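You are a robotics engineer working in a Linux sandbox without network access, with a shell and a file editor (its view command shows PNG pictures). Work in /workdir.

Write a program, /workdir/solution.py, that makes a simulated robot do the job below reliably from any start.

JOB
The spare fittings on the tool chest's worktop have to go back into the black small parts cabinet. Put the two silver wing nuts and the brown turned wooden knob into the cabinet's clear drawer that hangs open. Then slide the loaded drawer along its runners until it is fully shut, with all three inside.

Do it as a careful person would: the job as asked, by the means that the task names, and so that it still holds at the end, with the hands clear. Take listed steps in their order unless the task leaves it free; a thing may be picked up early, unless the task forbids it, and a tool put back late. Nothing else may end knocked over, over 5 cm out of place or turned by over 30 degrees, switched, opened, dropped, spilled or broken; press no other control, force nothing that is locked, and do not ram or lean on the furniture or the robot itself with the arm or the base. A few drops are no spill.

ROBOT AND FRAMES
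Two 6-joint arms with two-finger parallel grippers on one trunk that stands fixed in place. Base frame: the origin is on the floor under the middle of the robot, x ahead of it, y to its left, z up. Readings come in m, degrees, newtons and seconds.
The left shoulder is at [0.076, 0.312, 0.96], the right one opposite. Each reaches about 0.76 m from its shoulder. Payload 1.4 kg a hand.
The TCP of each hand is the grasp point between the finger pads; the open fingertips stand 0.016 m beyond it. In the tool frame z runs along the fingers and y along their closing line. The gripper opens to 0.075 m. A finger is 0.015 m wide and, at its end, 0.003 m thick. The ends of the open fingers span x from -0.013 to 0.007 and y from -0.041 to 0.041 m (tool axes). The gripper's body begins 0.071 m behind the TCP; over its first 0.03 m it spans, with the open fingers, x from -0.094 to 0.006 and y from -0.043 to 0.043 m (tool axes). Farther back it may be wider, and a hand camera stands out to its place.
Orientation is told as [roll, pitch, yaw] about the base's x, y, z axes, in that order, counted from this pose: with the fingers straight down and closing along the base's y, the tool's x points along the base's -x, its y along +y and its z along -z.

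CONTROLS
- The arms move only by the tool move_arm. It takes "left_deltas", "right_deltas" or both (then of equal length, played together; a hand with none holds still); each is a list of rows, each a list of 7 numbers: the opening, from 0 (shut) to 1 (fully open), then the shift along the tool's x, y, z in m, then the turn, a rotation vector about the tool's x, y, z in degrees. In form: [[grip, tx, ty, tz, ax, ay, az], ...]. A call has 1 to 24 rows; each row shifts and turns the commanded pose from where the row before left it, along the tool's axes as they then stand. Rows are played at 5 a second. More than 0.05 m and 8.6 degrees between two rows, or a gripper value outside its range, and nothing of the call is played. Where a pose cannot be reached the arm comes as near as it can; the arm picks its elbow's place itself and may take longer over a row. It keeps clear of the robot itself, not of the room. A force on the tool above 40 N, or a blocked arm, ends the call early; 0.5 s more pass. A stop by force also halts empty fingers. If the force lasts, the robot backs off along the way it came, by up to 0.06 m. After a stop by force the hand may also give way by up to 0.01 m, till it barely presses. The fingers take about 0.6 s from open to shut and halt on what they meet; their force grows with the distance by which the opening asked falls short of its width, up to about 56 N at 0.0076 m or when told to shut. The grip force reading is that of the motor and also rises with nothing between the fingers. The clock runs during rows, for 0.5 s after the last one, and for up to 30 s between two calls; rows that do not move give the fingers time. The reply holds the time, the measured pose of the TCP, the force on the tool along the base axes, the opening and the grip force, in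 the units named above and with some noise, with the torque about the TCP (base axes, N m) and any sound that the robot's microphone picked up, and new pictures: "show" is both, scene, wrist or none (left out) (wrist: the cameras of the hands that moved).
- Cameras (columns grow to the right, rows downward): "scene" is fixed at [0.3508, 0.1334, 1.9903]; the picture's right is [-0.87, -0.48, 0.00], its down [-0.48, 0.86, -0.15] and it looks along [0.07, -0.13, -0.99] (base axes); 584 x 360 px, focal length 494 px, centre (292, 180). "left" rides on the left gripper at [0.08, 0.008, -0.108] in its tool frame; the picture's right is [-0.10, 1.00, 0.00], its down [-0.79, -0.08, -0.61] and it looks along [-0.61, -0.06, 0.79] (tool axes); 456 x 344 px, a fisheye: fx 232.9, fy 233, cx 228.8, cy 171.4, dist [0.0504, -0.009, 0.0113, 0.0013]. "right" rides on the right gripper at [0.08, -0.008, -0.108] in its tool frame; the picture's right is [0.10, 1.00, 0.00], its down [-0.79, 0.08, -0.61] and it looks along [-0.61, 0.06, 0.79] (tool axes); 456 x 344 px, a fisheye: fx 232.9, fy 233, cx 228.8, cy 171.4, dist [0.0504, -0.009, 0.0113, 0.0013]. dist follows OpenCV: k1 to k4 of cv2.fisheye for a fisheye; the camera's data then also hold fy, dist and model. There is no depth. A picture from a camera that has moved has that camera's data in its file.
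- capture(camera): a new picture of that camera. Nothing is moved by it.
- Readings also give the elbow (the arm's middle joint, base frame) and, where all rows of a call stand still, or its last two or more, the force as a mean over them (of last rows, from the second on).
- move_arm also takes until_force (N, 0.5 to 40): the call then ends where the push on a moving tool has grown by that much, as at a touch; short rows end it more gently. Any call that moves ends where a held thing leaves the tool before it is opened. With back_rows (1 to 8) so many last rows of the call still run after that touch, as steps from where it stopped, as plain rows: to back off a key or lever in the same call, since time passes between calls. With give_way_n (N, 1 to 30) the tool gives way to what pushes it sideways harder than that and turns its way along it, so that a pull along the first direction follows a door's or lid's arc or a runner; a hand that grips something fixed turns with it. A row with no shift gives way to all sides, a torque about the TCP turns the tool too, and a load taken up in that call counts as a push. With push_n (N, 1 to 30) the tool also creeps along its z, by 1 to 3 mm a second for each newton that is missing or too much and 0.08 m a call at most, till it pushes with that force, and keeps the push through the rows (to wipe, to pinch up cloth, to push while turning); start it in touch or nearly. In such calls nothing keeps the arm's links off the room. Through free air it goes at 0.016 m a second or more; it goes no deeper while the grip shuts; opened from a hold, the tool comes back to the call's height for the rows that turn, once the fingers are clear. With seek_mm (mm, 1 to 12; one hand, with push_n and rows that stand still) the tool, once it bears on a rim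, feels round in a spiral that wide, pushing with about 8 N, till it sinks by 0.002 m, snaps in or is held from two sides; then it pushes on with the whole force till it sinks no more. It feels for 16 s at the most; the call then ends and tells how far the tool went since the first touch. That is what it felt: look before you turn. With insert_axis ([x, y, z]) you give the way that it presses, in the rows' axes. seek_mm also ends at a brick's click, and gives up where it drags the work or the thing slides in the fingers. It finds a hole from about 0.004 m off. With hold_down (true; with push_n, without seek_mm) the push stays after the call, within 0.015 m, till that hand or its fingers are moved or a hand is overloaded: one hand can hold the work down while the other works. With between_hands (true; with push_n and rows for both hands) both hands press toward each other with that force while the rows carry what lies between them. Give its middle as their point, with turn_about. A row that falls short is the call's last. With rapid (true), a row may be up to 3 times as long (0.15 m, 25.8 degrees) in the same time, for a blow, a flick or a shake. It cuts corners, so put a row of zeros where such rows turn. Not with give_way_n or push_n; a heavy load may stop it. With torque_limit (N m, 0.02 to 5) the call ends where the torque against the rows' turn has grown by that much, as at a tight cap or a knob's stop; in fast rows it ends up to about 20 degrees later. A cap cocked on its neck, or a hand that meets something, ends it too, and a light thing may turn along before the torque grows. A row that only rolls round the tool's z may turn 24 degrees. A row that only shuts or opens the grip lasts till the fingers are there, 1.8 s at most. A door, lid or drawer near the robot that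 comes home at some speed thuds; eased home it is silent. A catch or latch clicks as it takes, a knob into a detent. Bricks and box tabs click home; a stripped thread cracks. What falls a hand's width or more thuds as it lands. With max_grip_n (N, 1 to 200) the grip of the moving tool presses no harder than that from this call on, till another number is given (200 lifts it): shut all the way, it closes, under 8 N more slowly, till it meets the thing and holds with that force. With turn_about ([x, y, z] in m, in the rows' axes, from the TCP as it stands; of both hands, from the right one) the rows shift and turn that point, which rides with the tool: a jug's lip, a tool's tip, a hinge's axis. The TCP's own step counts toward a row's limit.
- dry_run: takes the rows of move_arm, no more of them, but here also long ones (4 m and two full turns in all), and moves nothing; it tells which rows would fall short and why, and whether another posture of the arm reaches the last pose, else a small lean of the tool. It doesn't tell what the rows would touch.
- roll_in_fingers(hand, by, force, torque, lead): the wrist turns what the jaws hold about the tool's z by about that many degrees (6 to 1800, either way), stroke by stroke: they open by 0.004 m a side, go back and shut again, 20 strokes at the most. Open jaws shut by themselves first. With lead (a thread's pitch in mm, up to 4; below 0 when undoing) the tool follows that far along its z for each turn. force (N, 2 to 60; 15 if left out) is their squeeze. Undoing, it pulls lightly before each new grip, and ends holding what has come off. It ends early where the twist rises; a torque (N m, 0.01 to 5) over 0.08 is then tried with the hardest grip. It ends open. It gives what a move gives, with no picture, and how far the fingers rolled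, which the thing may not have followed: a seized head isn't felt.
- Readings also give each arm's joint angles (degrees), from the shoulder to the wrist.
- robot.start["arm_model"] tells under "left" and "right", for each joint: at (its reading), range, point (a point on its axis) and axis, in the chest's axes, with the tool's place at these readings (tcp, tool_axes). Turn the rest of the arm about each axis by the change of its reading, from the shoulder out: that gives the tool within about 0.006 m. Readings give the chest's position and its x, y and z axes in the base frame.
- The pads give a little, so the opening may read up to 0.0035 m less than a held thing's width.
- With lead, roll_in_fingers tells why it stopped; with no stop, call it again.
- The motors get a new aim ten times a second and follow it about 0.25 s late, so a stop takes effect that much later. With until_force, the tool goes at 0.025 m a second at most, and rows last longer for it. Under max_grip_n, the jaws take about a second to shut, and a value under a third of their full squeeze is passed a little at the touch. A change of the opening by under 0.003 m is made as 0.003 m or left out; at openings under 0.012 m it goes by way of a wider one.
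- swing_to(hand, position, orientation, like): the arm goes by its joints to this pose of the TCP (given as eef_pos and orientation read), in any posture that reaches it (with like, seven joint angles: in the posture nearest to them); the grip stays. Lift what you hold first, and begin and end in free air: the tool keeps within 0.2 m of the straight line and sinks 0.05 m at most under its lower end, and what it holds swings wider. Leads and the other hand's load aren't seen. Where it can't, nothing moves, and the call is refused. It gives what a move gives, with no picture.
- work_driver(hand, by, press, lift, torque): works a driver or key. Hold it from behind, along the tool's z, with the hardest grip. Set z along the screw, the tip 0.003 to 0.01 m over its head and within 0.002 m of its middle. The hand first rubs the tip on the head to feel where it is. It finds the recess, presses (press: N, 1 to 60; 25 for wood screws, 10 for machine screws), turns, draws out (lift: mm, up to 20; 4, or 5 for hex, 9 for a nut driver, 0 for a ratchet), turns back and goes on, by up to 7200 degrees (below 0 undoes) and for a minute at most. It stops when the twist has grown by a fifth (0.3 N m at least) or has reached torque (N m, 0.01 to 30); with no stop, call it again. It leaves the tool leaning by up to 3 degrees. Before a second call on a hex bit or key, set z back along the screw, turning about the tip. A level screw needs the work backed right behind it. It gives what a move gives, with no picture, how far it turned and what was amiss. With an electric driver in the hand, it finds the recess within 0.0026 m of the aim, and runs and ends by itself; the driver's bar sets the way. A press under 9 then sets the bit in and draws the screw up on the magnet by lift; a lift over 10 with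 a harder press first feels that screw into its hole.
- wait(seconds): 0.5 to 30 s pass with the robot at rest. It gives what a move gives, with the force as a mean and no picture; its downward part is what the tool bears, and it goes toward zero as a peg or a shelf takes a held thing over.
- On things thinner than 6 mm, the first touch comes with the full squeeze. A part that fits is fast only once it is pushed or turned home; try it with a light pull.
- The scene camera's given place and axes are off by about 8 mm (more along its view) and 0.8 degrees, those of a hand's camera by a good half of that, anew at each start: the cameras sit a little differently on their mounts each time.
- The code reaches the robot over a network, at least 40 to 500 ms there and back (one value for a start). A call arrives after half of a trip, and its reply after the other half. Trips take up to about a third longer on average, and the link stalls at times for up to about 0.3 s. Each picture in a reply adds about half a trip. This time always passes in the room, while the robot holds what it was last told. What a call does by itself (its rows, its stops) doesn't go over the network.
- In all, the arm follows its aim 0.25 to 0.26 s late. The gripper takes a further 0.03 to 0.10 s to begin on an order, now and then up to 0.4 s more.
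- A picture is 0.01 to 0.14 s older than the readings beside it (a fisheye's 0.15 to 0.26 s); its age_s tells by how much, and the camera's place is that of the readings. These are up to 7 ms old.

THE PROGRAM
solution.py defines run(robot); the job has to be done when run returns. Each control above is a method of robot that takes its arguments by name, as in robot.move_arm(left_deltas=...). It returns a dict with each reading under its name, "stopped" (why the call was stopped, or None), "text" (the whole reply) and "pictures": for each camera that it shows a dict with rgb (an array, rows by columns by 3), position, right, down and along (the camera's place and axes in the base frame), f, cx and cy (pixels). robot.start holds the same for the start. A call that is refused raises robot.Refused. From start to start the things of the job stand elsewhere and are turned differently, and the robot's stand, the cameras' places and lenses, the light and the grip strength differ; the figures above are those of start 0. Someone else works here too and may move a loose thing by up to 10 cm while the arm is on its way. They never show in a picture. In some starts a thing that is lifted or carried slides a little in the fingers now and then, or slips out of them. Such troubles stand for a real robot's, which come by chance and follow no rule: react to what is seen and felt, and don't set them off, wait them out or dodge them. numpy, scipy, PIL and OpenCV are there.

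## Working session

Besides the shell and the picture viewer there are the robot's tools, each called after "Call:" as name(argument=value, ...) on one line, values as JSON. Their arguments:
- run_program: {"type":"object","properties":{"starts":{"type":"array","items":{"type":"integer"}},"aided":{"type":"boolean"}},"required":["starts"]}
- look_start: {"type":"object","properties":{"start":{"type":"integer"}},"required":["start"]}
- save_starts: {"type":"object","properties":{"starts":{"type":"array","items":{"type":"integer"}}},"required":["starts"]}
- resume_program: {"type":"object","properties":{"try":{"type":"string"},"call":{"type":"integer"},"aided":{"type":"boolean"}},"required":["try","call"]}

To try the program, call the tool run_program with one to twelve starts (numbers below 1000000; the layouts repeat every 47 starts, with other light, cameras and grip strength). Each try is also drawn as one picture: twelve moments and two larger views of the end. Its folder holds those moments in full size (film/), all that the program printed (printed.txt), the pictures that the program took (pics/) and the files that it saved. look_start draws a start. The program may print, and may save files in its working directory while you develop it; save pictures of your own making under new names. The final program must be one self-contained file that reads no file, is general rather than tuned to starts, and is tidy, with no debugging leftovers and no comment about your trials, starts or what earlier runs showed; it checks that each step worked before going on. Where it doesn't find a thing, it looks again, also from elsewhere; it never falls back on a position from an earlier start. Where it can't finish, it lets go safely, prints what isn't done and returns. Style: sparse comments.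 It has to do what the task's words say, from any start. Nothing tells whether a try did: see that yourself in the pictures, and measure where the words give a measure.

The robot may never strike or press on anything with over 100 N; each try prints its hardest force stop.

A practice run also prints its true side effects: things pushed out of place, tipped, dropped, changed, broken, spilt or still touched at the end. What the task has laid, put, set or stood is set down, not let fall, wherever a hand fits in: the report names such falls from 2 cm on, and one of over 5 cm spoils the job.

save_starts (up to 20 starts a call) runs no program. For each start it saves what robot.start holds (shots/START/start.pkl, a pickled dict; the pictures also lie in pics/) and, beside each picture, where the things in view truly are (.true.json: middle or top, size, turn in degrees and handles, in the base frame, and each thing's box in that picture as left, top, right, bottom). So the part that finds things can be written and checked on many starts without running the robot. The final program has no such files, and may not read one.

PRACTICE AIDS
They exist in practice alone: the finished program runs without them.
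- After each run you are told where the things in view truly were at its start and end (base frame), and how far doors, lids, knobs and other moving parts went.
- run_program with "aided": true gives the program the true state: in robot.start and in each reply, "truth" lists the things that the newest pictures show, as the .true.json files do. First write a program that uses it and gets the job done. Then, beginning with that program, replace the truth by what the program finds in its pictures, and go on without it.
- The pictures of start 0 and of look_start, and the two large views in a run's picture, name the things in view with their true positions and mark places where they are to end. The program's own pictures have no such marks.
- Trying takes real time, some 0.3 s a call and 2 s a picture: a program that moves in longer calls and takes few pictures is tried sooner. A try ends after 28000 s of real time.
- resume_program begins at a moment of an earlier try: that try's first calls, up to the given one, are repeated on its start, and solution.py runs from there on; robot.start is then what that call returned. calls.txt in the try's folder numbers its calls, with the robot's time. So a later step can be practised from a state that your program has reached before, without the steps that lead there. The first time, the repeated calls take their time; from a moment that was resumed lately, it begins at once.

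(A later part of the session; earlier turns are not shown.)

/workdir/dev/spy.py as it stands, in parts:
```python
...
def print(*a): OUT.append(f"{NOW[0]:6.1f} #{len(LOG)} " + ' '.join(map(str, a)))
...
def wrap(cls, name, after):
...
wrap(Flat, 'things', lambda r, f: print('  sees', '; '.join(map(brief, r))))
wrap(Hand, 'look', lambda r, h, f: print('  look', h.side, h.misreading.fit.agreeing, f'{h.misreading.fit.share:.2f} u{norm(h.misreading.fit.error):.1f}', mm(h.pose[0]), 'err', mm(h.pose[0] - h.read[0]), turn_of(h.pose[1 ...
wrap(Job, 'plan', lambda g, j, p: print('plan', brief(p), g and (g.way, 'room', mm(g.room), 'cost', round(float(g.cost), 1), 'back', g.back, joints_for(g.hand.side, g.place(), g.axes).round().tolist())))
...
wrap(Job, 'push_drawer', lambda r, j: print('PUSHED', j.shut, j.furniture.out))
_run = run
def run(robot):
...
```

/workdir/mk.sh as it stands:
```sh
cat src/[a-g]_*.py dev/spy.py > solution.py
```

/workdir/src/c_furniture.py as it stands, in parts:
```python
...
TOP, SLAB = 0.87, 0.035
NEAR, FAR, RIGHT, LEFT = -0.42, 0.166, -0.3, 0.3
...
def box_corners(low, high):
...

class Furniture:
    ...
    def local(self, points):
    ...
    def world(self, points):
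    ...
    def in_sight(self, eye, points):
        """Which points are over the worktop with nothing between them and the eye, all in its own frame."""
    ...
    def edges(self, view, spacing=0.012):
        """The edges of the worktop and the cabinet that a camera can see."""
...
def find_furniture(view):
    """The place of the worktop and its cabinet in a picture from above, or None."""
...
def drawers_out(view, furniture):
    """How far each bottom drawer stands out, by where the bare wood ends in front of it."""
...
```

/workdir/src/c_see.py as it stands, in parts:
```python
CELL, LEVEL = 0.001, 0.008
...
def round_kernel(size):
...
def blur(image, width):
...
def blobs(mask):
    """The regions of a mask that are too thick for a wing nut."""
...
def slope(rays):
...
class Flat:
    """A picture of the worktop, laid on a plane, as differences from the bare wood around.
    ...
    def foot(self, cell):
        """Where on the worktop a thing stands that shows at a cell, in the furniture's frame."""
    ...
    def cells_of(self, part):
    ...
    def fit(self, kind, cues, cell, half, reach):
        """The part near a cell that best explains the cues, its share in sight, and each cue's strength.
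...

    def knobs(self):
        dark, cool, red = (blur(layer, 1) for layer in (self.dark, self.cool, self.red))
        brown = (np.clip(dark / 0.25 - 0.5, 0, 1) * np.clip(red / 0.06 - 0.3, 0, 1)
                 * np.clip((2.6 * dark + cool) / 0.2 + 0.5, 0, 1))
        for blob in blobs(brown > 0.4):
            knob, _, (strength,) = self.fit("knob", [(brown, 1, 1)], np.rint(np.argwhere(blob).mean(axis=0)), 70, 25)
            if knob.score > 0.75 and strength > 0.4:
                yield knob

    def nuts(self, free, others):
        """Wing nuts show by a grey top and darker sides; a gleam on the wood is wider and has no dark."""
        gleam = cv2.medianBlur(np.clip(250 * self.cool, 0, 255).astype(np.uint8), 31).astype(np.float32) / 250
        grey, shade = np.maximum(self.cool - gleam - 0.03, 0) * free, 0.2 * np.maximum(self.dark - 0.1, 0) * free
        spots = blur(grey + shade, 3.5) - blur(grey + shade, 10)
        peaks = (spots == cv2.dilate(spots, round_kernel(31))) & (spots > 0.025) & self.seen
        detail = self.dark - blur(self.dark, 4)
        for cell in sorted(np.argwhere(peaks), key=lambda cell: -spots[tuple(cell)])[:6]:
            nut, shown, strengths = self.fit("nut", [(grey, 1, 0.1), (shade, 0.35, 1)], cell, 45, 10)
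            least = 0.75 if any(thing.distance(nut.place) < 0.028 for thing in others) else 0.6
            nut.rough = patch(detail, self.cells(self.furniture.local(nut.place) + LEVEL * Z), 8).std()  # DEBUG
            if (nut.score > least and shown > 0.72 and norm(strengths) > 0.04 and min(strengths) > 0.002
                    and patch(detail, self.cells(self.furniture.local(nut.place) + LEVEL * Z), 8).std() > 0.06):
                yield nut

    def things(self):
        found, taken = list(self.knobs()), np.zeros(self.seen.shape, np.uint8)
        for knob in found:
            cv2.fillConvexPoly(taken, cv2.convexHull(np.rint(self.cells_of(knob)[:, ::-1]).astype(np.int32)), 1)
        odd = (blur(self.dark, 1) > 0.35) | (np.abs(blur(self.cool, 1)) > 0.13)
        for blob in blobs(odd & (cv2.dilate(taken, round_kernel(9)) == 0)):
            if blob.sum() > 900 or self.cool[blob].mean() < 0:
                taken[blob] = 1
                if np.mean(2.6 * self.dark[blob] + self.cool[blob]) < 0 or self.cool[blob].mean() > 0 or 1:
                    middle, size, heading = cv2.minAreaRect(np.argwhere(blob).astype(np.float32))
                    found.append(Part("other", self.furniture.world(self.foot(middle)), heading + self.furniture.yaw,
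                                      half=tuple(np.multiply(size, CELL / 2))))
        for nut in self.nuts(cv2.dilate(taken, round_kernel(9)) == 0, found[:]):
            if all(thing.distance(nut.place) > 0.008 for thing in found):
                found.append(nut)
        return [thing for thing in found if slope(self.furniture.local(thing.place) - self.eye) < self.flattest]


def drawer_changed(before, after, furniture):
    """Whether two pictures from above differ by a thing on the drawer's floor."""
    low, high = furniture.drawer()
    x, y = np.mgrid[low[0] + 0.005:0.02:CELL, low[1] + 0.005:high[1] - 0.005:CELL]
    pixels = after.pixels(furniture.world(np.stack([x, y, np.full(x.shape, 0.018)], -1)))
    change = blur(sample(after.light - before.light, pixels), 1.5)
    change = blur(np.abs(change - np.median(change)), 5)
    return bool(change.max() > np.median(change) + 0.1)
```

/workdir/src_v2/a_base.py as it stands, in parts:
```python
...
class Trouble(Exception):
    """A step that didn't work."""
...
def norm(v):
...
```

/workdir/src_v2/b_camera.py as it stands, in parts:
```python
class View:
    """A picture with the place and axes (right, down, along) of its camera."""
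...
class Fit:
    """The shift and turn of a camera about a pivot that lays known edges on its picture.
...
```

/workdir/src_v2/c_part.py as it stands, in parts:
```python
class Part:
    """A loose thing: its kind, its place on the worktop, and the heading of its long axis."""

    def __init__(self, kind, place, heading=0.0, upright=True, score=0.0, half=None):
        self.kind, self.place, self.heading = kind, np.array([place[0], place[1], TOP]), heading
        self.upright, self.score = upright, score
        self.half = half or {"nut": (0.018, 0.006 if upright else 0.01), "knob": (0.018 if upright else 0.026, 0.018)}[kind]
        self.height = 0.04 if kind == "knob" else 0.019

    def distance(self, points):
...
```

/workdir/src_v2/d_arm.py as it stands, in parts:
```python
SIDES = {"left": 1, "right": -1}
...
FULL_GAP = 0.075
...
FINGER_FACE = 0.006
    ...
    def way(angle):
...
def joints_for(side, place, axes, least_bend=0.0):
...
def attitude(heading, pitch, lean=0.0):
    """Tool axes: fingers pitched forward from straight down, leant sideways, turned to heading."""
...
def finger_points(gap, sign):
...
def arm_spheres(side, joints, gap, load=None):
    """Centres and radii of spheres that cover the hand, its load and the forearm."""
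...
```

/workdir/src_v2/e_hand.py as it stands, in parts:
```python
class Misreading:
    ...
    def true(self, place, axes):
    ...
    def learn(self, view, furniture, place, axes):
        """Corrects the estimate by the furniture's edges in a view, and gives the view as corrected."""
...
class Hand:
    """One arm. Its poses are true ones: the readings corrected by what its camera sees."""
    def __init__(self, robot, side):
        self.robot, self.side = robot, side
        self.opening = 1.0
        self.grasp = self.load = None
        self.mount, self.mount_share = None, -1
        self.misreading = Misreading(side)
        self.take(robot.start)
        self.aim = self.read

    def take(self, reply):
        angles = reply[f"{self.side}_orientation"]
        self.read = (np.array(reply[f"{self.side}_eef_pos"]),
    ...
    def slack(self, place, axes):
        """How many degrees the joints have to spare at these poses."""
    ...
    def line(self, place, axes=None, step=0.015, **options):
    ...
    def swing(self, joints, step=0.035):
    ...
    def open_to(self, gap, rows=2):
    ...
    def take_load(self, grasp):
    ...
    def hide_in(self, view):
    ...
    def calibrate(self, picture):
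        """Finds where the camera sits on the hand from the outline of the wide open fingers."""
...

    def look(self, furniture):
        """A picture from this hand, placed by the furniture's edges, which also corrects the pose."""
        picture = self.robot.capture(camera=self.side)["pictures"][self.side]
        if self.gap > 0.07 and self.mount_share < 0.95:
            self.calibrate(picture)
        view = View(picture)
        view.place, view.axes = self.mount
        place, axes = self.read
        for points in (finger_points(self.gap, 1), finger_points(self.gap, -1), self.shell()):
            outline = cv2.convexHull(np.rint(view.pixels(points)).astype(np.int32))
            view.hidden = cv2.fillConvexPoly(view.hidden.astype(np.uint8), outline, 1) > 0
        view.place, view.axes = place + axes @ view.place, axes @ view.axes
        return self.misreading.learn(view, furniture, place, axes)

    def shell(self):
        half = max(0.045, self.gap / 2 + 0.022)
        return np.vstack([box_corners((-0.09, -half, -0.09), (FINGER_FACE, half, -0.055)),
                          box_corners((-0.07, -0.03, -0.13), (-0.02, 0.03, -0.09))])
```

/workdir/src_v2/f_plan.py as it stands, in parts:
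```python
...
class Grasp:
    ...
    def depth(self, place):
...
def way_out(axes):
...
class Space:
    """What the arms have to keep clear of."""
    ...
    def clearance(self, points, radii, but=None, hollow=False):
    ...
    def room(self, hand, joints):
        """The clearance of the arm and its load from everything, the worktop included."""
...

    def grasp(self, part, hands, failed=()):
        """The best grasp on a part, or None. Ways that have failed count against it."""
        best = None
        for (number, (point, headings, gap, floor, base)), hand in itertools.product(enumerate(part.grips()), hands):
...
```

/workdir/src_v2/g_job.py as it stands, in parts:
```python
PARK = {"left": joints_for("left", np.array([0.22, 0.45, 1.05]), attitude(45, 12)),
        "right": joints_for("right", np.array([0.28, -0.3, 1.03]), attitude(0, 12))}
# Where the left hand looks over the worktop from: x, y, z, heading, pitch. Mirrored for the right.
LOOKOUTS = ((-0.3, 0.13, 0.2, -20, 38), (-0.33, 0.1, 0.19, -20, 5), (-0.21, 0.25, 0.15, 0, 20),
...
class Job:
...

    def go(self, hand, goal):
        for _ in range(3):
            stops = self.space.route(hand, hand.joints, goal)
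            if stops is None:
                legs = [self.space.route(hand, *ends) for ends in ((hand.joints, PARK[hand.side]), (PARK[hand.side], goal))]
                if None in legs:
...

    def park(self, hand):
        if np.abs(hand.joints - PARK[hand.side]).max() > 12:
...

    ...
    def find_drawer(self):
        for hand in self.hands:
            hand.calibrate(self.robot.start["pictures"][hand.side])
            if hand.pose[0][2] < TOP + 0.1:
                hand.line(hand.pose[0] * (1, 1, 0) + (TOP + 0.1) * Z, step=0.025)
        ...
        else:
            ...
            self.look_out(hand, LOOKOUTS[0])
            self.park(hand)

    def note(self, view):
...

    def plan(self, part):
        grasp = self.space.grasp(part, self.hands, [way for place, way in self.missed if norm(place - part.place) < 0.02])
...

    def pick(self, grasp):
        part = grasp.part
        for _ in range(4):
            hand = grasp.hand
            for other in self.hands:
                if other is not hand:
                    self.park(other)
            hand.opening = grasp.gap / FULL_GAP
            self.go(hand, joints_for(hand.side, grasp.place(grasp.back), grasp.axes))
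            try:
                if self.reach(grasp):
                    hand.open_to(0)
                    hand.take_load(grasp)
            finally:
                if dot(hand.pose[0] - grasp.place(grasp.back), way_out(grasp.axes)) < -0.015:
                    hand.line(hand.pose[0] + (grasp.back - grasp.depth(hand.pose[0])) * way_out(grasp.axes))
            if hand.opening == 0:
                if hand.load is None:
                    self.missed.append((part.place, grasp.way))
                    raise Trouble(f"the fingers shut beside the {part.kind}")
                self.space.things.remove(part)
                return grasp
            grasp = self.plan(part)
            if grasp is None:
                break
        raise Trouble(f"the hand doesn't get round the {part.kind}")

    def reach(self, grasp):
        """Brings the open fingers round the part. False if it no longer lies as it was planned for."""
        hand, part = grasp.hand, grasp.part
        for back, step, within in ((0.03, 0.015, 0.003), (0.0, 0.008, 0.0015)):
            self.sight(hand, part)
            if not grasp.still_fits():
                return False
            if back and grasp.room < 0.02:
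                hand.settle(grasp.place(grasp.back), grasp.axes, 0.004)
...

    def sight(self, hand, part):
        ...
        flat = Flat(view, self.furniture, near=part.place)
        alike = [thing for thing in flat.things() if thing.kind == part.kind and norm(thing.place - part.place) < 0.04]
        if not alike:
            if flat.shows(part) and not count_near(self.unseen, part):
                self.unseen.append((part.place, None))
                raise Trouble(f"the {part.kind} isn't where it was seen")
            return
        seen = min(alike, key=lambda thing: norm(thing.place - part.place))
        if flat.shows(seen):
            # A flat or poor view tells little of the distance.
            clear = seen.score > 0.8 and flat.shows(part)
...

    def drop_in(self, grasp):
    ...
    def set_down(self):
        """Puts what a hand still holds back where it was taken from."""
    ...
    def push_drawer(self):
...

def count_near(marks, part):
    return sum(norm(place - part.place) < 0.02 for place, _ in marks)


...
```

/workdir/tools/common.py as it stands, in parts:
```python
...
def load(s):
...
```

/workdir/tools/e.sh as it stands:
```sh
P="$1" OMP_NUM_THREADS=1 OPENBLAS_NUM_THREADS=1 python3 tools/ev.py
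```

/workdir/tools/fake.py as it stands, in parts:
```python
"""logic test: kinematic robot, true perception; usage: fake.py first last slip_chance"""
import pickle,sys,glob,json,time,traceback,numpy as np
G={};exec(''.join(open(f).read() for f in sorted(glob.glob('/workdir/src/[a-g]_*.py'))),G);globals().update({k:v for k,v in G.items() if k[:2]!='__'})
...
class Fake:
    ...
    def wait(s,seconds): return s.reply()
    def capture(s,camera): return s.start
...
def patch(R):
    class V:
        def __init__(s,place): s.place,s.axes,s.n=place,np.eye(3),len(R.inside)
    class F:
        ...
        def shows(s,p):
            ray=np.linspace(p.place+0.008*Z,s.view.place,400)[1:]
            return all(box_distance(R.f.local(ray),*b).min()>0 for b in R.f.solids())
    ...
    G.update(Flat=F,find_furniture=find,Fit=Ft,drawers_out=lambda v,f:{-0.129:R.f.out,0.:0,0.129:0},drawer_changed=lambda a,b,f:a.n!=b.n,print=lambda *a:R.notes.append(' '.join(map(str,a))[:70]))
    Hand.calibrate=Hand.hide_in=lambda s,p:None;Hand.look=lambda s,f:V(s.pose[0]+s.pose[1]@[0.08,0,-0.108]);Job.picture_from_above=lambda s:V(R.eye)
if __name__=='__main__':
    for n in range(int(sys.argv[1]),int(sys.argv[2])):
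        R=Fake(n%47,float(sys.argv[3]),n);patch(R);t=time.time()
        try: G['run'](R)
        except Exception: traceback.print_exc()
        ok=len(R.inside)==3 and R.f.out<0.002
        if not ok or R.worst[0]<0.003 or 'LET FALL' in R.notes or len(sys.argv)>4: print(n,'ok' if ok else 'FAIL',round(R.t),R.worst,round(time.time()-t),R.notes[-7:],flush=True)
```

```bash
cd /workdir && python3 - <<'EOF'
s=open('/workdir/src/c_see.py').read()
a=s.index('    def knobs(self)');b=s.index('    def nuts(')
s=s[:a]+s[b:]
a=s.index('    def things(self)');b=s.index('def drawer_changed')
s=s[:a]+'''    def things(self):
        """The knob, bulky things of other colours, and the wing nuts in what is left."""
        dark, cool, red = (blur(layer, 1) for layer in (self.dark, self.cool, self.red))
        brown = (np.clip(dark / 0.25 - 0.5, 0, 1) * np.clip(red / 0.06 - 0.3, 0, 1)
                 * np.clip((2.6 * dark + cool) / 0.2 + 0.5, 0, 1))
        found, taken = [], np.zeros(dark.shape, np.uint8)
        for blob in blobs((brown > 0.4) & (dark + cool + red > 0.17)):
            knob, _, (strength,) = self.fit("knob", [(brown, 1, 1)], np.rint(np.argwhere(blob).mean(axis=0)), 70, 25)
            if knob.score > 0.75 and strength > 0.4:
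                found.append(knob)
                cv2.fillConvexPoly(taken, cv2.convexHull(np.rint(self.cells_of(knob)[:, ::-1]).astype(np.int32)), 1)
            if red[blob].mean() > 0.12:
                taken[blob] = 1
        for blob in blobs(((dark > 0.35) | (np.abs(cool) > 0.13)) & (cv2.dilate(taken, round_kernel(9)) == 0)):
            if blob.sum() > (400 if cool[blob].mean() < -0.2 else 900):
                middle, size, heading = cv2.minAreaRect(np.argwhere(blob).astype(np.float32))
                found.append(Part("other", self.furniture.world(self.foot(middle)), heading + self.furniture.yaw,
                                  half=tuple(np.multiply(size, CELL / 2))))
                taken[blob] = 1
        for nut in self.nuts(cv2.dilate(taken, round_kernel(9)) == 0, found[:]):
            if all(thing.distance(nut.place) > 0.008 for thing in found):
                found.append(nut)
        return [thing for thing in found if slope(self.furniture.local(thing.place) - self.eye) < self.flattest]


'''+s[b:]
open('/workdir/src/c_see.py','w').write(s)
EOF
sh tools/e.sh | grep -v '^    \(score\|err\)'
```

```text
== scene time 0.65
nut True 265 lying 11 wrong pose 0
nut False 2 lying 1
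knob True 114 lying 0 wrong pose 0
   [(8, 'missed other'), (34, 'missed other')]
== wide time 0.74
nut True 57 lying 0 wrong pose 0
nut False 1 lying 1
knob True 37 lying 2 wrong pose 2
   [(213, 'missed nut'), (225, 'missed nut'), (227, 'missed nut'), (242, 'missed nut'), (256, 'missed nut')]
== close time 0.24
nut True 121 lying 22 wrong pose 0
nut False 4 lying 0
knob True 48 lying 2 wrong pose 1
knob False 1 lying 0
   [(105, 'missed nut'), (172, 'missed nut'), (214, 'missed nut'), (253, 'missed nut'), (258, 'missed nut'), (295, 'missed nut'), (298, 'missed nut'), (376, 'missed nut')]
```

Call:
save_starts(starts=[200,201,202,203,204,205,206,207,208,209,210,211,212,213,214,215,216,217,218,219])

```text
shots/200: start.pkl, pics/000_scene.true.json, pics/000_right.true.json, pics/000_left.true.json
shots/201: start.pkl, pics/000_scene.true.json, pics/000_right.true.json, pics/000_left.true.json
shots/202: start.pkl, pics/000_scene.true.json, pics/000_right.true.json, pics/000_left.true.json
shots/203: start.pkl, pics/000_scene.true.json, pics/000_right.true.json, pics/000_left.true.json
shots/204: start.pkl, pics/000_scene.true.json, pics/000_right.true.json, pics/000_left.true.json
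shots/205: start.pkl, pics/000_scene.true.json, pics/000_right.true.json, pics/000_left.true.json
shots/206: start.pkl, pics/000_scene.true.json, pics/000_right.true.json, pics/000_left.true.json
shots/207: start.pkl, pics/000_scene.true.json, pics/000_right.true.json, pics/000_left.true.json
shots/208: start.pkl, pics/000_scene.true.json, pics/000_right.true.json, pics/000_left.true.json
shots/209: start.pkl, pics/000_scene.true.json, pics/000_right.true.json, pics/000_left.true.json
shots/210: start.pkl, pics/000_scene.true.json, pics/000_right.true.json, pics/000_left.true.json
shots/211: start.pkl, pics/000_scene.true.json, pics/000_right.true.json, pics/000_left.true.json
shots/212: start.pkl, pics/000_scene.true.json, pics/000_right.true.json, pics/000_left.true.json
shots/213: start.pkl, pics/000_scene.true.json, pics/000_right.true.json, pics/000_left.true.json
shots/214: start.pkl, pics/000_scene.true.json, pics/000_right.true.json, pics/000_left.true.json
shots/215: start.pkl, pics/000_scene.true.json, pics/000_right.true.json, pics/000_left.true.json
shots/216: start.pkl, pics/000_scene.true.json, pics/000_right.true.json, pics/000_left.true.json
shots/217: start.pkl, pics/000_scene.true.json, pics/000_right.true.json, pics/000_left.true.json
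shots/218: start.pkl, pics/000_scene.true.json, pics/000_right.true.json, pics/000_left.true.json
shots/219: start.pkl, pics/000_scene.true.json, pics/000_right.true.json, pics/000_left.true.json
```

```bash
cd /workdir && python3 - <<'EOF'
import pickle,glob,numpy as np
for p in sorted(glob.glob('runs/01[1-3]*/log.pkl')):
    L=pickle.load(open(p,'rb'));last=None;ev=[]
    for i,(who,n,k,r) in enumerate(L,1):
        if n=='capture' and k['camera']=='scene' and r.get('truth'):
            T=[(t['name'][:6],tuple(t['centre'][:2]),t['yaw']) for t in r['truth'] if t['name'] in('wing nut','turned wooden knob','eraser') and t['centre'][2]<0.8885 and (t['name']!='wing nut' or t['centre'][2]<0.8825)]
            if last is not None:
                new=[t for t in T if not any(t[0]==u[0] and np.hypot(*np.subtract(t[1],u[1]))<0.01 for u in last)]
                for t in new: ev.append((i,t[0],round(min([np.hypot(*np.subtract(t[1],u[1])) for u in last if u[0]==t[0]]+[9]),3)))
            last=T
    print(p[5:16],ev[:5])
EOF
```

```text
011_start11 []
011_start29 [(69, 'wing n', np.float64(0.015)), (183, 'wing n', np.float64(0.015)), (278, 'wing n', np.float64(0.015))]
011_start35 []
011_start42 []
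011_start43 []
011_start8/ []
012_start12 []
012_start18 []
012_start26 []
012_start29 []
012_start32 []
012_start41 []
013_start12 []
013_start18 []
013_start26 []
013_start29 [(45, 'wing n', np.float64(0.062))]
013_start32 []
013_start41 [(71, 'eraser', np.float64(0.013))]
```

```bash
cd /workdir && grep -c "Trying" runs/01[13]*/out.txt; grep -h "Trying" runs/01[13]*/out.txt | cut -c12- | sed 's/^[0-9]* //' | sort | uniq -c; grep -B6 -A4 "Trying" runs/013_start29/out.txt | cut -c1-170 | head -40
```

```text
runs/011_start11/out.txt:1
runs/011_start29/out.txt:13
runs/011_start35/out.txt:0
runs/011_start42/out.txt:1
runs/011_start43/out.txt:0
runs/011_start8/out.txt:0
runs/013_start12/out.txt:1
runs/013_start18/out.txt:0
runs/013_start26/out.txt:1
runs/013_start29/out.txt:1
runs/013_start32/out.txt:1
runs/013_start41/out.txt:3
      1 Trying again: the fingers shut beside the nut.
      1 Trying again: the hand doesn't get round the nut.
      3 Trying again: the knob isn't where it was seen.
      6 Trying again: the left hand doesn't reach into the drawer.
      1 Trying again: the nut has slipped out.
      4 Trying again: the nut isn't where it was seen.
      6 Trying again: the right hand doesn't reach into the drawer.
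  71.9 #34 plan nut [453, -34] 126 s0.88 (('left', 0), 'room', 77, 'cost', 1.0, 'back', 0.09, [-39.0, 46.0, 52.0, 61.0, -6.0, 13.0])
  71.9 #34 plan nut [606, -41] 174 s0.88 (('right', 2), 'room', 17, 'cost', 5.2, 'back', 0.09, [29.0, 42.0, 50.0, 42.0, -16.0, 18.0])
  79.5 #37   look left 92 0.87 u1.1 [439, -8, 978] err [2, 8, -2] [0.4 0.7 0.3]
  79.5 #37   sees nut [449, -35] 126 s0.93
  83.1 #40   look left 60 0.79 u0.5 [442, -25, 919] err [1, 9, -2] [0.4 0.6 0.3]
  83.1 #40   sees nut [430, -93] 138 s0.88
  85.5 #41 Trying again: the nut isn't where it was seen.
  94.5 #45   sees other [456, 128] 90 s0.00; nut [606, -41] 174 s0.88; nut [432, -93] 138 s0.90
  94.5 #45 change 0.017564837 0.0066157337
  94.5 #45 MISSING {'nut': 2, 'knob': 0} out 0.125
  94.5 #45 plan nut [606, -41] 174 s0.88 (('right', 0), 'room', 13, 'cost', 4.8, 'back', 0.09, [31.0, 40.0, 50.0, 39.0, -27.0, 27.0])
```

```bash
cd /workdir && cat > /tmp/ff.py <<'EOF'
import sys,json;sys.path.insert(0,'/workdir/tools')
from flats import *
from multiprocessing import Pool
def one(n):
    st=pickle.load(open(f'shots/{n}/start.pkl','rb'));T=json.load(open(f'shots/{n}/pics/000_scene.true.json'))['things'];D=[x for x in T if 'inside' in x['name']][0]['top'];out=[]
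    for s in ('scene',*SIDES):
        f=find_furniture(View(st['pictures'][s]))
        out.append(f"{s} {np.round(st[s+'_eef_pos'],2) if s!='scene' else ''} "+('None' if f is None else f"{np.round((f.origin[:2]-(D[0]+0.052,D[1]+0.129))*1000)} {f.yaw:.1f}"))
    return n,out
if __name__=='__main__':
    cv2.setNumThreads(1)
    with Pool(2) as Q:
        for r in Q.map(one,range(200,214)): print(*r)
EOF
time OMP_NUM_THREADS=1 OPENBLAS_NUM_THREADS=1 python3 /tmp/ff.py
```

```text
200 ['scene  [-1. 14.] 1.7', 'left [0.31 0.3  0.88] None', 'right [ 0.4  -0.3   0.88] None']
201 ['scene  [12. -2.] -0.3', 'left [0.31 0.3  0.88] None', 'right [ 0.4  -0.3   0.88] None']
202 ['scene  [ 2. -1.] 0.4', 'left [0.29 0.57 0.89] None', 'right [ 0.4  -0.3   0.88] None']
203 ['scene  [  6. -11.] -0.2', 'left [0.31 0.3  0.88] None', 'right [ 0.4  -0.3   0.88] None']
204 ['scene  [11. -1.] -0.2', 'left [0.31 0.3  0.89] None', 'right [ 0.4  -0.3   0.88] None']
205 ['scene  [-5. 11.] 0.7', 'left [0.24 0.46 1.03] [ -8. -31.] -1.6', 'right [ 0.4  -0.3   0.88] None']
206 ['scene  [3. 2.] 0.3', 'left [0.24 0.46 1.03] [3. 9.] -1.1', 'right [ 0.4  -0.3   0.88] None']
207 ['scene  [17. -2.] -0.8', 'left [0.31 0.3  0.89] None', 'right [ 0.4  -0.3   0.88] None']
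208 ['scene  [  9. -12.] 0.1', 'left [0.39 0.3  0.89] None', 'right [ 0.4  -0.3   0.88] None']
209 ['scene  [-5.  7.] 0.0', 'left [0.31 0.3  0.88] None', 'right [ 0.4  -0.3   0.88] None']
210 ['scene  [-1. -4.] 0.5', 'left [0.31 0.3  0.88] None', 'right [ 0.4  -0.3   0.88] None']
211 ['scene  [-3. -4.] 0.6', 'left [0.31 0.3  0.88] None', 'right [ 0.4  -0.3   0.88] None']
212 ['scene  [ 3. -1.] -0.0', 'left [0.31 0.3  0.88] None', 'right [ 0.4  -0.3   0.88] None']
213 ['scene  [-1. -0.] 0.3', 'left [0.31 0.3  0.88] None', 'right [ 0.4  -0.3   0.88] None']
real	1m5.999s
user	1m46.994s
sys	0m7.012s
```

```bash
cd /workdir && python3 - <<'EOF'
s=open('src/e_hand.py').read()
a=s.index('    def look(self, furniture)');b=s.index('    def shell(self)')
s=s[:a]+'''    def mounted(self, picture):
        """A picture of this hand's camera as a view in the tool frame, with the hand itself hidden."""
        view = View(picture)
        view.place, view.axes = self.mount
        half = max(0.045, self.gap / 2 + 0.022)
        body = np.vstack([box_corners((-0.09, -half, -0.09), (FINGER_FACE, half, -0.055)),
                          box_corners((-0.07, -0.03, -0.13), (-0.02, 0.03, -0.09))])
        for points in (finger_points(self.gap, 1), finger_points(self.gap, -1), body):
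            outline = cv2.convexHull(np.rint(view.pixels(points)).astype(np.int32))
            view.hidden = cv2.fillConvexPoly(view.hidden.astype(np.uint8), outline, 1) > 0
        return view

    def look(self, furniture=None):
        """A picture from this hand, placed by the furniture's edges, which also corrects the pose."""
        picture = self.robot.capture(camera=self.side)["pictures"][self.side]
        if self.gap > 0.07 and self.mount_share < 0.95:
            self.calibrate(picture)
        view, (place, axes) = self.mounted(picture), self.read
        view.place, view.axes = place + axes @ view.place, axes @ view.axes
        return view if furniture is None else self.misreading.learn(view, furniture, place, axes)


'''
s=s.replace('''        self.take(robot.start)
        self.aim = self.read
''','''        self.take(robot.start)
        self.aim = self.read
        self.calibrate(robot.start["pictures"][side])
        self.field = self.mounted(robot.start["pictures"][side])
''')
open('src/e_hand.py','w').write(s)

s=open('src/f_plan.py').read()
s=s.replace('''    def grasp(self, part, hands''','''    def lookouts(self, hand, spots, rng):
        """Free joint positions over the worktop, and which of the spots the hand's camera sees from each."""
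        x, y, z, heading, pitch = rng.uniform((NEAR - 0.05, RIGHT, 0.07, -70, -25), (-0.05, LEFT, 0.22, 70, 50), (1200, 5)).T
        places, axes = self.furniture.world(np.column_stack([x, y, z])), attitude(heading, pitch)
        joints = joints_for(hand.side, places, axes)
        points, radii = arm_spheres(hand.side, joints, FULL_GAP)
        free = ((hand.slack(places, axes) > 12) & (self.clearance(points, radii) > 0.035)
                & ((points[..., 2] - radii).min(axis=-1) > TOP + 0.04))
        for pose, place, frame in list(zip(joints[free], places[free], axes[free]))[:150]:
            eye = self.furniture.local(place + frame @ hand.field.place)
            around = self.furniture.world(spots + box_corners((-0.02, -0.02), (0.02, 0.02))[:, None] @ (X, Y))
            framed = hand.field.shows(hand.field.pixels((around - place) @ frame)).all(axis=0)
            yield pose, framed & (slope(spots - eye) < 1.3) & self.furniture.in_sight(eye, spots)

    def grasp(self, part, hands''')
open('src/f_plan.py','w').write(s)

s=open('src/g_job.py').read()
a=s.index('# Where the left hand looks');b=s.index('    def go(self')
s=s[:a]+'''OVERLOOK = {side: joints_for(side, np.array([0.3, 0.28 * sign, 1.08]), attitude(-15 * sign, 20))
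            for side, sign in SIDES.items()}
SURE = 0.72


class Job:
    def __init__(self, robot):
        self.robot = robot
        self.hands = [Hand(robot, side) for side in SIDES]
        self.furniture = self.space = self.scene = None
        self.missing = {"nut": 2, "knob": 1}
        self.doubted, self.missed = [], []
        self.unconfirmed = self.shut = False
        self.rng = np.random.default_rng(0)

    def work(self):
        self.find_drawer()
        for _ in range(3):
            for _ in range(9):
                parts = self.parts() or self.search()
                if not parts:
                    break
                self.store(parts)
            if not any(self.missing.values()):
                break
            self.doubted = []
            self.scan()
        else:
            raise Trouble("not all parts could be put into the drawer")
        for _ in range(3):
            self.push_drawer()
            if self.shut:
                return
        raise Trouble("the drawer doesn't stay shut")

'''+s[b:]
s=s.replace('''    def go(self, hand, goal):
        for _ in range(3):''','''    def go(self, hand, goal):
        """Moves a hand along a free way to a joint position, with the other hand out of the way."""
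        if goal is not PARK[hand.side]:
            self.park(but=hand)
        for _ in range(3):''')
a=s.index('    def park(self');b=s.index('    def plan(self')
s=s[:a]+'''    def park(self, but=None):
        for hand in self.hands:
            if hand is not but and np.abs(hand.joints - PARK[hand.side]).max() > 12:
                self.go(hand, PARK[hand.side])

    def picture_from_above(self):
        view = View(self.robot.capture(camera="scene")["pictures"]["scene"])
        if self.scene is not None:
            view.place, view.axes = self.scene.place, self.scene.axes
        return view

    def find_cabinet(self):
        """The furniture as seen from above or else by a hand, and a picture from above."""
        view = self.picture_from_above()
        furniture = find_furniture(view)
        for hand in self.hands:
            if furniture is None:
                hand.swing(OVERLOOK[hand.side])
                furniture = find_furniture(hand.look())
                hand.swing(PARK[hand.side])
                view = self.picture_from_above()
        if furniture is None:
            raise Trouble("the cabinet can't be seen")
        return furniture, Fit(view, furniture.edges(view), view.place, np.diag([0.005, 0.005, 0.008, 0.5, 0.5, 0.3])).view

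    def find_drawer(self):
        for hand in self.hands:
            if hand.pose[0][2] < TOP + 0.1:
                hand.line(hand.pose[0] * (1, 1, 0) + (TOP + 0.1) * Z, step=0.025)
            hand.swing(PARK[hand.side])
        for _ in range(3):
            furniture, scene = self.find_cabinet()
            furniture.column, furniture.out = max(drawers_out(scene, furniture).items(), key=lambda item: item[1])
            if furniture.out > 0.07:
                break
        else:
            raise Trouble("no drawer stands open far enough")
        self.furniture, self.scene, self.space = furniture, scene, Space(furniture)
        self.note(scene)
        for hand in self.hands:
            # A first look at the cabinet tells how the hand's readings err.
            sign = SIDES[hand.side]
            pose = furniture.world((-0.3, 0.13 * sign, 0.2)), furniture.axes @ attitude(-20 * sign, 38)
            if hand.slack(*pose) > 0 and self.space.room(hand, joints_for(hand.side, *pose)) > 0.025:
                self.look_from(hand, joints_for(hand.side, *pose))

    def note(self, view):
        """Adds what a view shows to the known things, in place of those that were unsure."""
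        for thing in Flat(view, self.furniture).things():
            same = [known for known in self.space.things if known.distance(thing.place) < 0.012]
            if all(known.score < SURE < thing.score for known in same):
                self.space.things = [known for known in self.space.things if known not in same] + [thing]

    def scan(self):
        """A new look from above, which replaces what was known of the parts."""
        self.park()
        self.scene = self.picture_from_above()
        for hand in self.hands:
            hand.hide_in(self.scene)
        self.space.things = [thing for thing in self.space.things if thing.kind == "other"]
        self.furniture.out = drawers_out(self.scene, self.furniture)[self.furniture.column]
        self.note(self.scene)

    def look_from(self, hand, joints):
        hand.opening = 1.0
        try:
            self.go(hand, joints)
        except Trouble as trouble:
            print(f"Looking from elsewhere: {trouble}.")
        else:
            self.note(hand.look(self.furniture))

    def parts(self):
        """The parts on the worktop that are worth a try."""
        def tries(part):
            wanted, sure = self.missing[part.kind] > 0, part.score > SURE
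            return 3 if wanted and sure else wanted or sure

        return [thing for thing in self.space.things
                if thing.kind != "other" and count_near(self.doubted, thing) < tries(thing)]

    def search(self):
        """Looks the worktop over with the hands' cameras, first where the camera above can't see."""
        if not (any(self.missing.values()) or self.unconfirmed):
            return []
        self.unconfirmed = False
        spots = np.mgrid[NEAR + 0.01:FAR:0.02, RIGHT + 0.01:LEFT:0.02, 0:1].reshape(3, -1).T
        shown = (self.furniture.in_sight(self.furniture.local(self.scene.place), spots)
                 & self.scene.shows(self.scene.pixels(self.furniture.world(spots)), border=8))
        worth = np.where(shown, 1, 4)
        lookouts = [(hand, *lookout) for hand in self.hands for lookout in self.space.lookouts(hand, spots, self.rng)]
        for _ in range(min(8, len(lookouts))):
            hand, joints, seen = max(lookouts, key=lambda lookout: worth[lookout[2]].sum())
            if self.parts() or worth[seen].sum() < 3:
                break
            self.look_from(hand, joints)
            worth[seen] = 0
        return self.parts()

    def store(self, parts):
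        """Tries to bring the easiest of the parts into the drawer, and checks what came of it."""
        grasps = [grasp for grasp in map(self.plan, parts) if grasp is not None]
        if not grasps:
            print("Trying again: what is left can't be reached.")
            self.doubted += 3 * [part.place for part in parts]
            return
        grasp = min(grasps, key=lambda g: g.cost + 5 * count_near(self.doubted, g.part) - 10 * g.part.score)
        kind, before, lifted, released = grasp.part.kind, self.scene, False, False
        try:
            grasp = self.pick(grasp)
            lifted = True
            self.drop_in(grasp)
            released = True
        except Trouble as trouble:
            print(f"Trying again: {trouble}.")
            self.set_down()
            self.robot.wait(seconds=2)
        self.scan()
        arrived = lifted and drawer_changed(before, self.scene, self.furniture)
        if arrived or released:
            self.missing[kind] = max(0, self.missing[kind] - 1)
            self.unconfirmed |= not (arrived and released)

'''+s[b:]
a=s.index('    def pick(self');b=s.index('    def reach(self')
s=s[:a]+'''    def pick(self, grasp):
        """Lifts the part, and gives the grasp that it was taken with."""
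        part = grasp.part
        for _ in range(4):
            hand = grasp.hand
            hand.opening = grasp.gap / FULL_GAP
            self.go(hand, joints_for(hand.side, grasp.place(grasp.back), grasp.axes))
            try:
                gripped = self.reach(grasp)
                if gripped:
                    hand.open_to(0)
                    hand.take_load(grasp)
            finally:
                self.back_off(grasp)
            if gripped and hand.load is None:
                self.missed.append((part.place, grasp.way))
                self.doubted.append(part.place)
                raise Trouble(f"the fingers shut beside the {part.kind}")
            if gripped:
                self.space.things.remove(part)
                return grasp
            grasp = self.plan(part)
            if grasp is None:
                break
        self.doubted.append(part.place)
        raise Trouble(f"the hand doesn't get round the {part.kind}")

    @staticmethod
    def back_off(grasp):
        place = grasp.hand.pose[0]
        short = grasp.back - grasp.depth(place)
        if short > 0.015:
            grasp.hand.line(place + short * way_out(grasp.axes))

'''+s[b:]
s=s.replace('''        alike = [thing for thing in flat.things() if thing.kind == part.kind and norm(thing.place - part.place) < 0.04]
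        if not alike:
            if flat.shows(part) and not count_near(self.unseen, part):
                self.unseen.append((part.place, None))
                raise''','''        things = flat.things()
        alike = [thing for thing in things if thing.kind == part.kind and norm(thing.place - part.place) < 0.04]
        if not alike:
            mistaken = any(thing.kind == "other" and thing.distance(part.place) < 0.03 for thing in things)
            if part.score < SURE or flat.shows(part) and (mistaken or not count_near(self.doubted, part)):
                self.doubted.append(part.place)
                raise''')
s=s.replace('''part.place))
        if flat.shows(seen):''','''part.place))
        part.score = max(part.score, seen.score)
        if flat.shows(seen):''')
s=s.replace("        self.park(hand)\n        furniture.out","        self.park()\n        furniture.out")
s=s.replace('''                for hand in self.hands:
                    self.park(hand)
        except''','''                self.park()
        except''')
s=s.replace('''def count_near(marks, part):
    return sum(norm(place - part.place) < 0.02 for place, _ in marks)''','''def count_near(places, part):
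    return sum(norm(place - part.place) < 0.02 for place in places)''')
open('src/g_job.py','w').write(s)
s=open('src/c_part.py').read().replace("score=0.0, half","score=1.0, half");open('src/c_part.py','w').write(s)

s=open('tools/fake.py').read()
s=s.replace("def __init__(s,place): s.place,s.axes,s.n=place,np.eye(3),len(R.inside)","""def __init__(s,place,see=None): s.place,s.axes,s.n,s.see=place,np.eye(3),len(R.inside),see
        def pixels(s,p): return p
        def shows(s,p,border=0): return np.ones(len(p),bool)""")
s=s.replace("            ray=np.linspace(p.place+0.008*Z","""            if s.view.see is None and (p.place[:2].round(3).tolist() in R.glare): return False
            if s.view.see is not None and not s.view.see(p.place+box_corners((-.012,-.012,0),(.012,.012,.015))).all(): return False
            if s.near is None and slope(p.place-s.view.place)>1.7: return False
            ray=np.linspace(p.place+0.008*Z""")
s=s.replace("""Hand.calibrate=Hand.hide_in=lambda s,p:None;Hand.look=lambda s,f:V(s.pose[0]+s.pose[1]@[0.08,0,-0.108]);""","""Hand.hide_in=lambda s,p:None
    def cal(s,pic): v=View(pic);s.mount=(v.place-s.read[0])@s.read[1],s.read[1].T@v.axes
    def look(s,f=None):
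        R.looks+=1;v=s.mounted(R.start['pictures'][s.side]);p,a=s.pose
        return V(p+a@v.place,lambda q:v.shows(v.pixels((q-p)@a)))
    R.looks=0;R.glare=[t.place[:2].round(3).tolist() for t in R.things if t.kind!='other' and R.rng.random()<float(os.environ.get('GLARE',0))]
    Hand.calibrate=cal;Hand.look=look;""").replace("import pickle,sys,","import os,pickle,sys,").replace("round(R.t),R.worst","round(R.t),R.looks,R.worst")
open('tools/fake.py','w').write(s)
s=open('dev/spy.py').read()
s=s.replace("wrap(Hand, 'look', lambda r, h, f: print(","wrap(Hand, 'look', lambda r, h, f=None: f and print(")
s=s.replace("_run = run","_dc = drawer_changed\ndef drawer_changed(*a):\n    r = _dc(*a); print('changed', r); return r\n_run = run")
open('dev/spy.py','w').write(s)
EOF
export OMP_NUM_THREADS=1 OPENBLAS_NUM_THREADS=1; (GLARE=0.4 timeout 500 python3 tools/fake.py 0 24 0 v > v/o1.txt 2>&1 & GLARE=0.4 timeout 500 python3 tools/fake.py 24 47 0 v > v/o2.txt 2>&1; wait); cat v/o1.txt v/o2.txt | sed "s/'Done: the wing nuts and the knob are in the drawer, and it is shut.'//" | cut -c1-200
```

```text
0 ok 164 16 (0.005, 141) 8 []
1 ok 149 14 (0.004, 130) 6 []
2 ok 142 14 (0.004, 122) 6 ['moved knob [-0.231 -0.126] 131', ]
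3 ok 156 15 (0.004, 137) 6 ['moved nut [-0.297  0.07 ] 167', ]
4 ok 135 12 (0.004, 113) 5 []
5 ok 156 13 (0.005, 133) 7 []
6 ok 181 18 (0.005, 159) 14 ["Trying again: the nut isn't where it was seen.", ]
7 ok 148 15 (0.005, 125) 7 []
8 ok 150 14 (0.004, 130) 6 ['moved nut [-0.399  0.011] -160', ]
9 ok 142 14 (0.004, 122) 5 []
10 ok 157 15 (0.005, 134) 9 []
11 ok 180 20 (0.004, 160) 8 ['moved nut [-0.359 -0.246] 70', "Trying again: the nut isn't where it was seen.", ]
12 ok 157 16 (0.004, 138) 7 ['moved knob [-0.197 -0.007] 86', ]
13 ok 139 13 (0.004, 119) 5 []
14 ok 146 13 (0.004, 127) 5 []
15 ok 143 14 (0.004, 124) 6 []
16 ok 147 15 (0.004, 127) 6 []
17 ok 155 15 (0.005, 132) 9 []
18 ok 152 15 (0.005, 130) 8 ['moved nut [-0.256  0.26 ] 45', ]
19 ok 155 16 (0.004, 136) 7 ['moved nut [-0.366  0.009] -44', ]
20 ok 148 14 (0.004, 128) 6 ['moved knob [-0.355 -0.238] -65', ]
21 ok 151 15 (0.004, 131) 6 []
22 ok 159 18 (0.004, 140) 6 ['moved nut [-0.286  0.106] -43', ]
23 ok 154 15 (0.004, 135) 6 []
24 ok 152 14 (0.004, 130) 6 ['moved knob [-0.123  0.023] -169', "Trying again: the knob isn't where it was seen.", ]
25 ok 174 19 (0.004, 154) 7 ['moved knob [-0.376 -0.113] -177', "Trying again: the knob isn't where it was seen.", ]
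26 ok 160 15 (0.004, 141) 6 ['moved nut [-0.309 -0.047] 43', "Trying again: the nut isn't where it was seen.", ]
27 ok 151 16 (0.004, 131) 6 []
28 ok 154 15 (0.005, 131) 7 []
29 ok 143 14 (0.004, 123) 7 ['moved knob [-0.199 -0.232] 172', "Trying again: the knob isn't where it was seen.", ]
30 ok 165 16 (0.005, 142) 7 ['moved knob [-0.193  0.058] 83', "Trying again: the knob isn't where it was seen.", ]
31 ok 147 14 (0.005, 124) 7 []
32 ok 183 19 (0.005, 160) 8 ['moved nut [-0.388  0.086] 102', ]
33 ok 158 17 (0.004, 138) 6 ['moved nut [-0.277 -0.217] 66', "Trying again: the nut isn't where it was seen.", ]
34 ok 162 14 (0.004, 139) 7 ['moved nut [-0.318  0.062] -55', "Trying again: the nut isn't where it was seen.", ]
35 ok 149 14 (0.004, 130) 7 ['moved nut [-0.343  0.092] 140', ]
36 ok 166 16 (0.005, 144) 8 ['moved knob [-0.224 -0.1  ] -92', "Trying again: the knob isn't where it was seen.", ]
37 ok 152 14 (0.004, 132) 6 []
38 ok 159 16 (0.005, 136) 7 ['moved knob [-0.164  0.114] 92', ]
39 ok 157 15 (0.004, 138) 6 []
40 ok 148 14 (0.004, 128) 6 []
41 ok 146 15 (0.004, 123) 6 []
42 ok 141 13 (0.004, 121) 8 []
43 ok 142 14 (0.004, 122) 7 []
44 ok 167 17 (0.004, 148) 6 ['moved knob [-0.163  0.071] -174', "Trying again: the knob isn't where it was seen.", ]
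45 ok 146 13 (0.004, 127) 5 []
46 ok 147 16 (0.004, 128) 7 []
```

```bash
cd /workdir && sh mk.sh && python3 -c "import solution"
```

```text
(no output)
```

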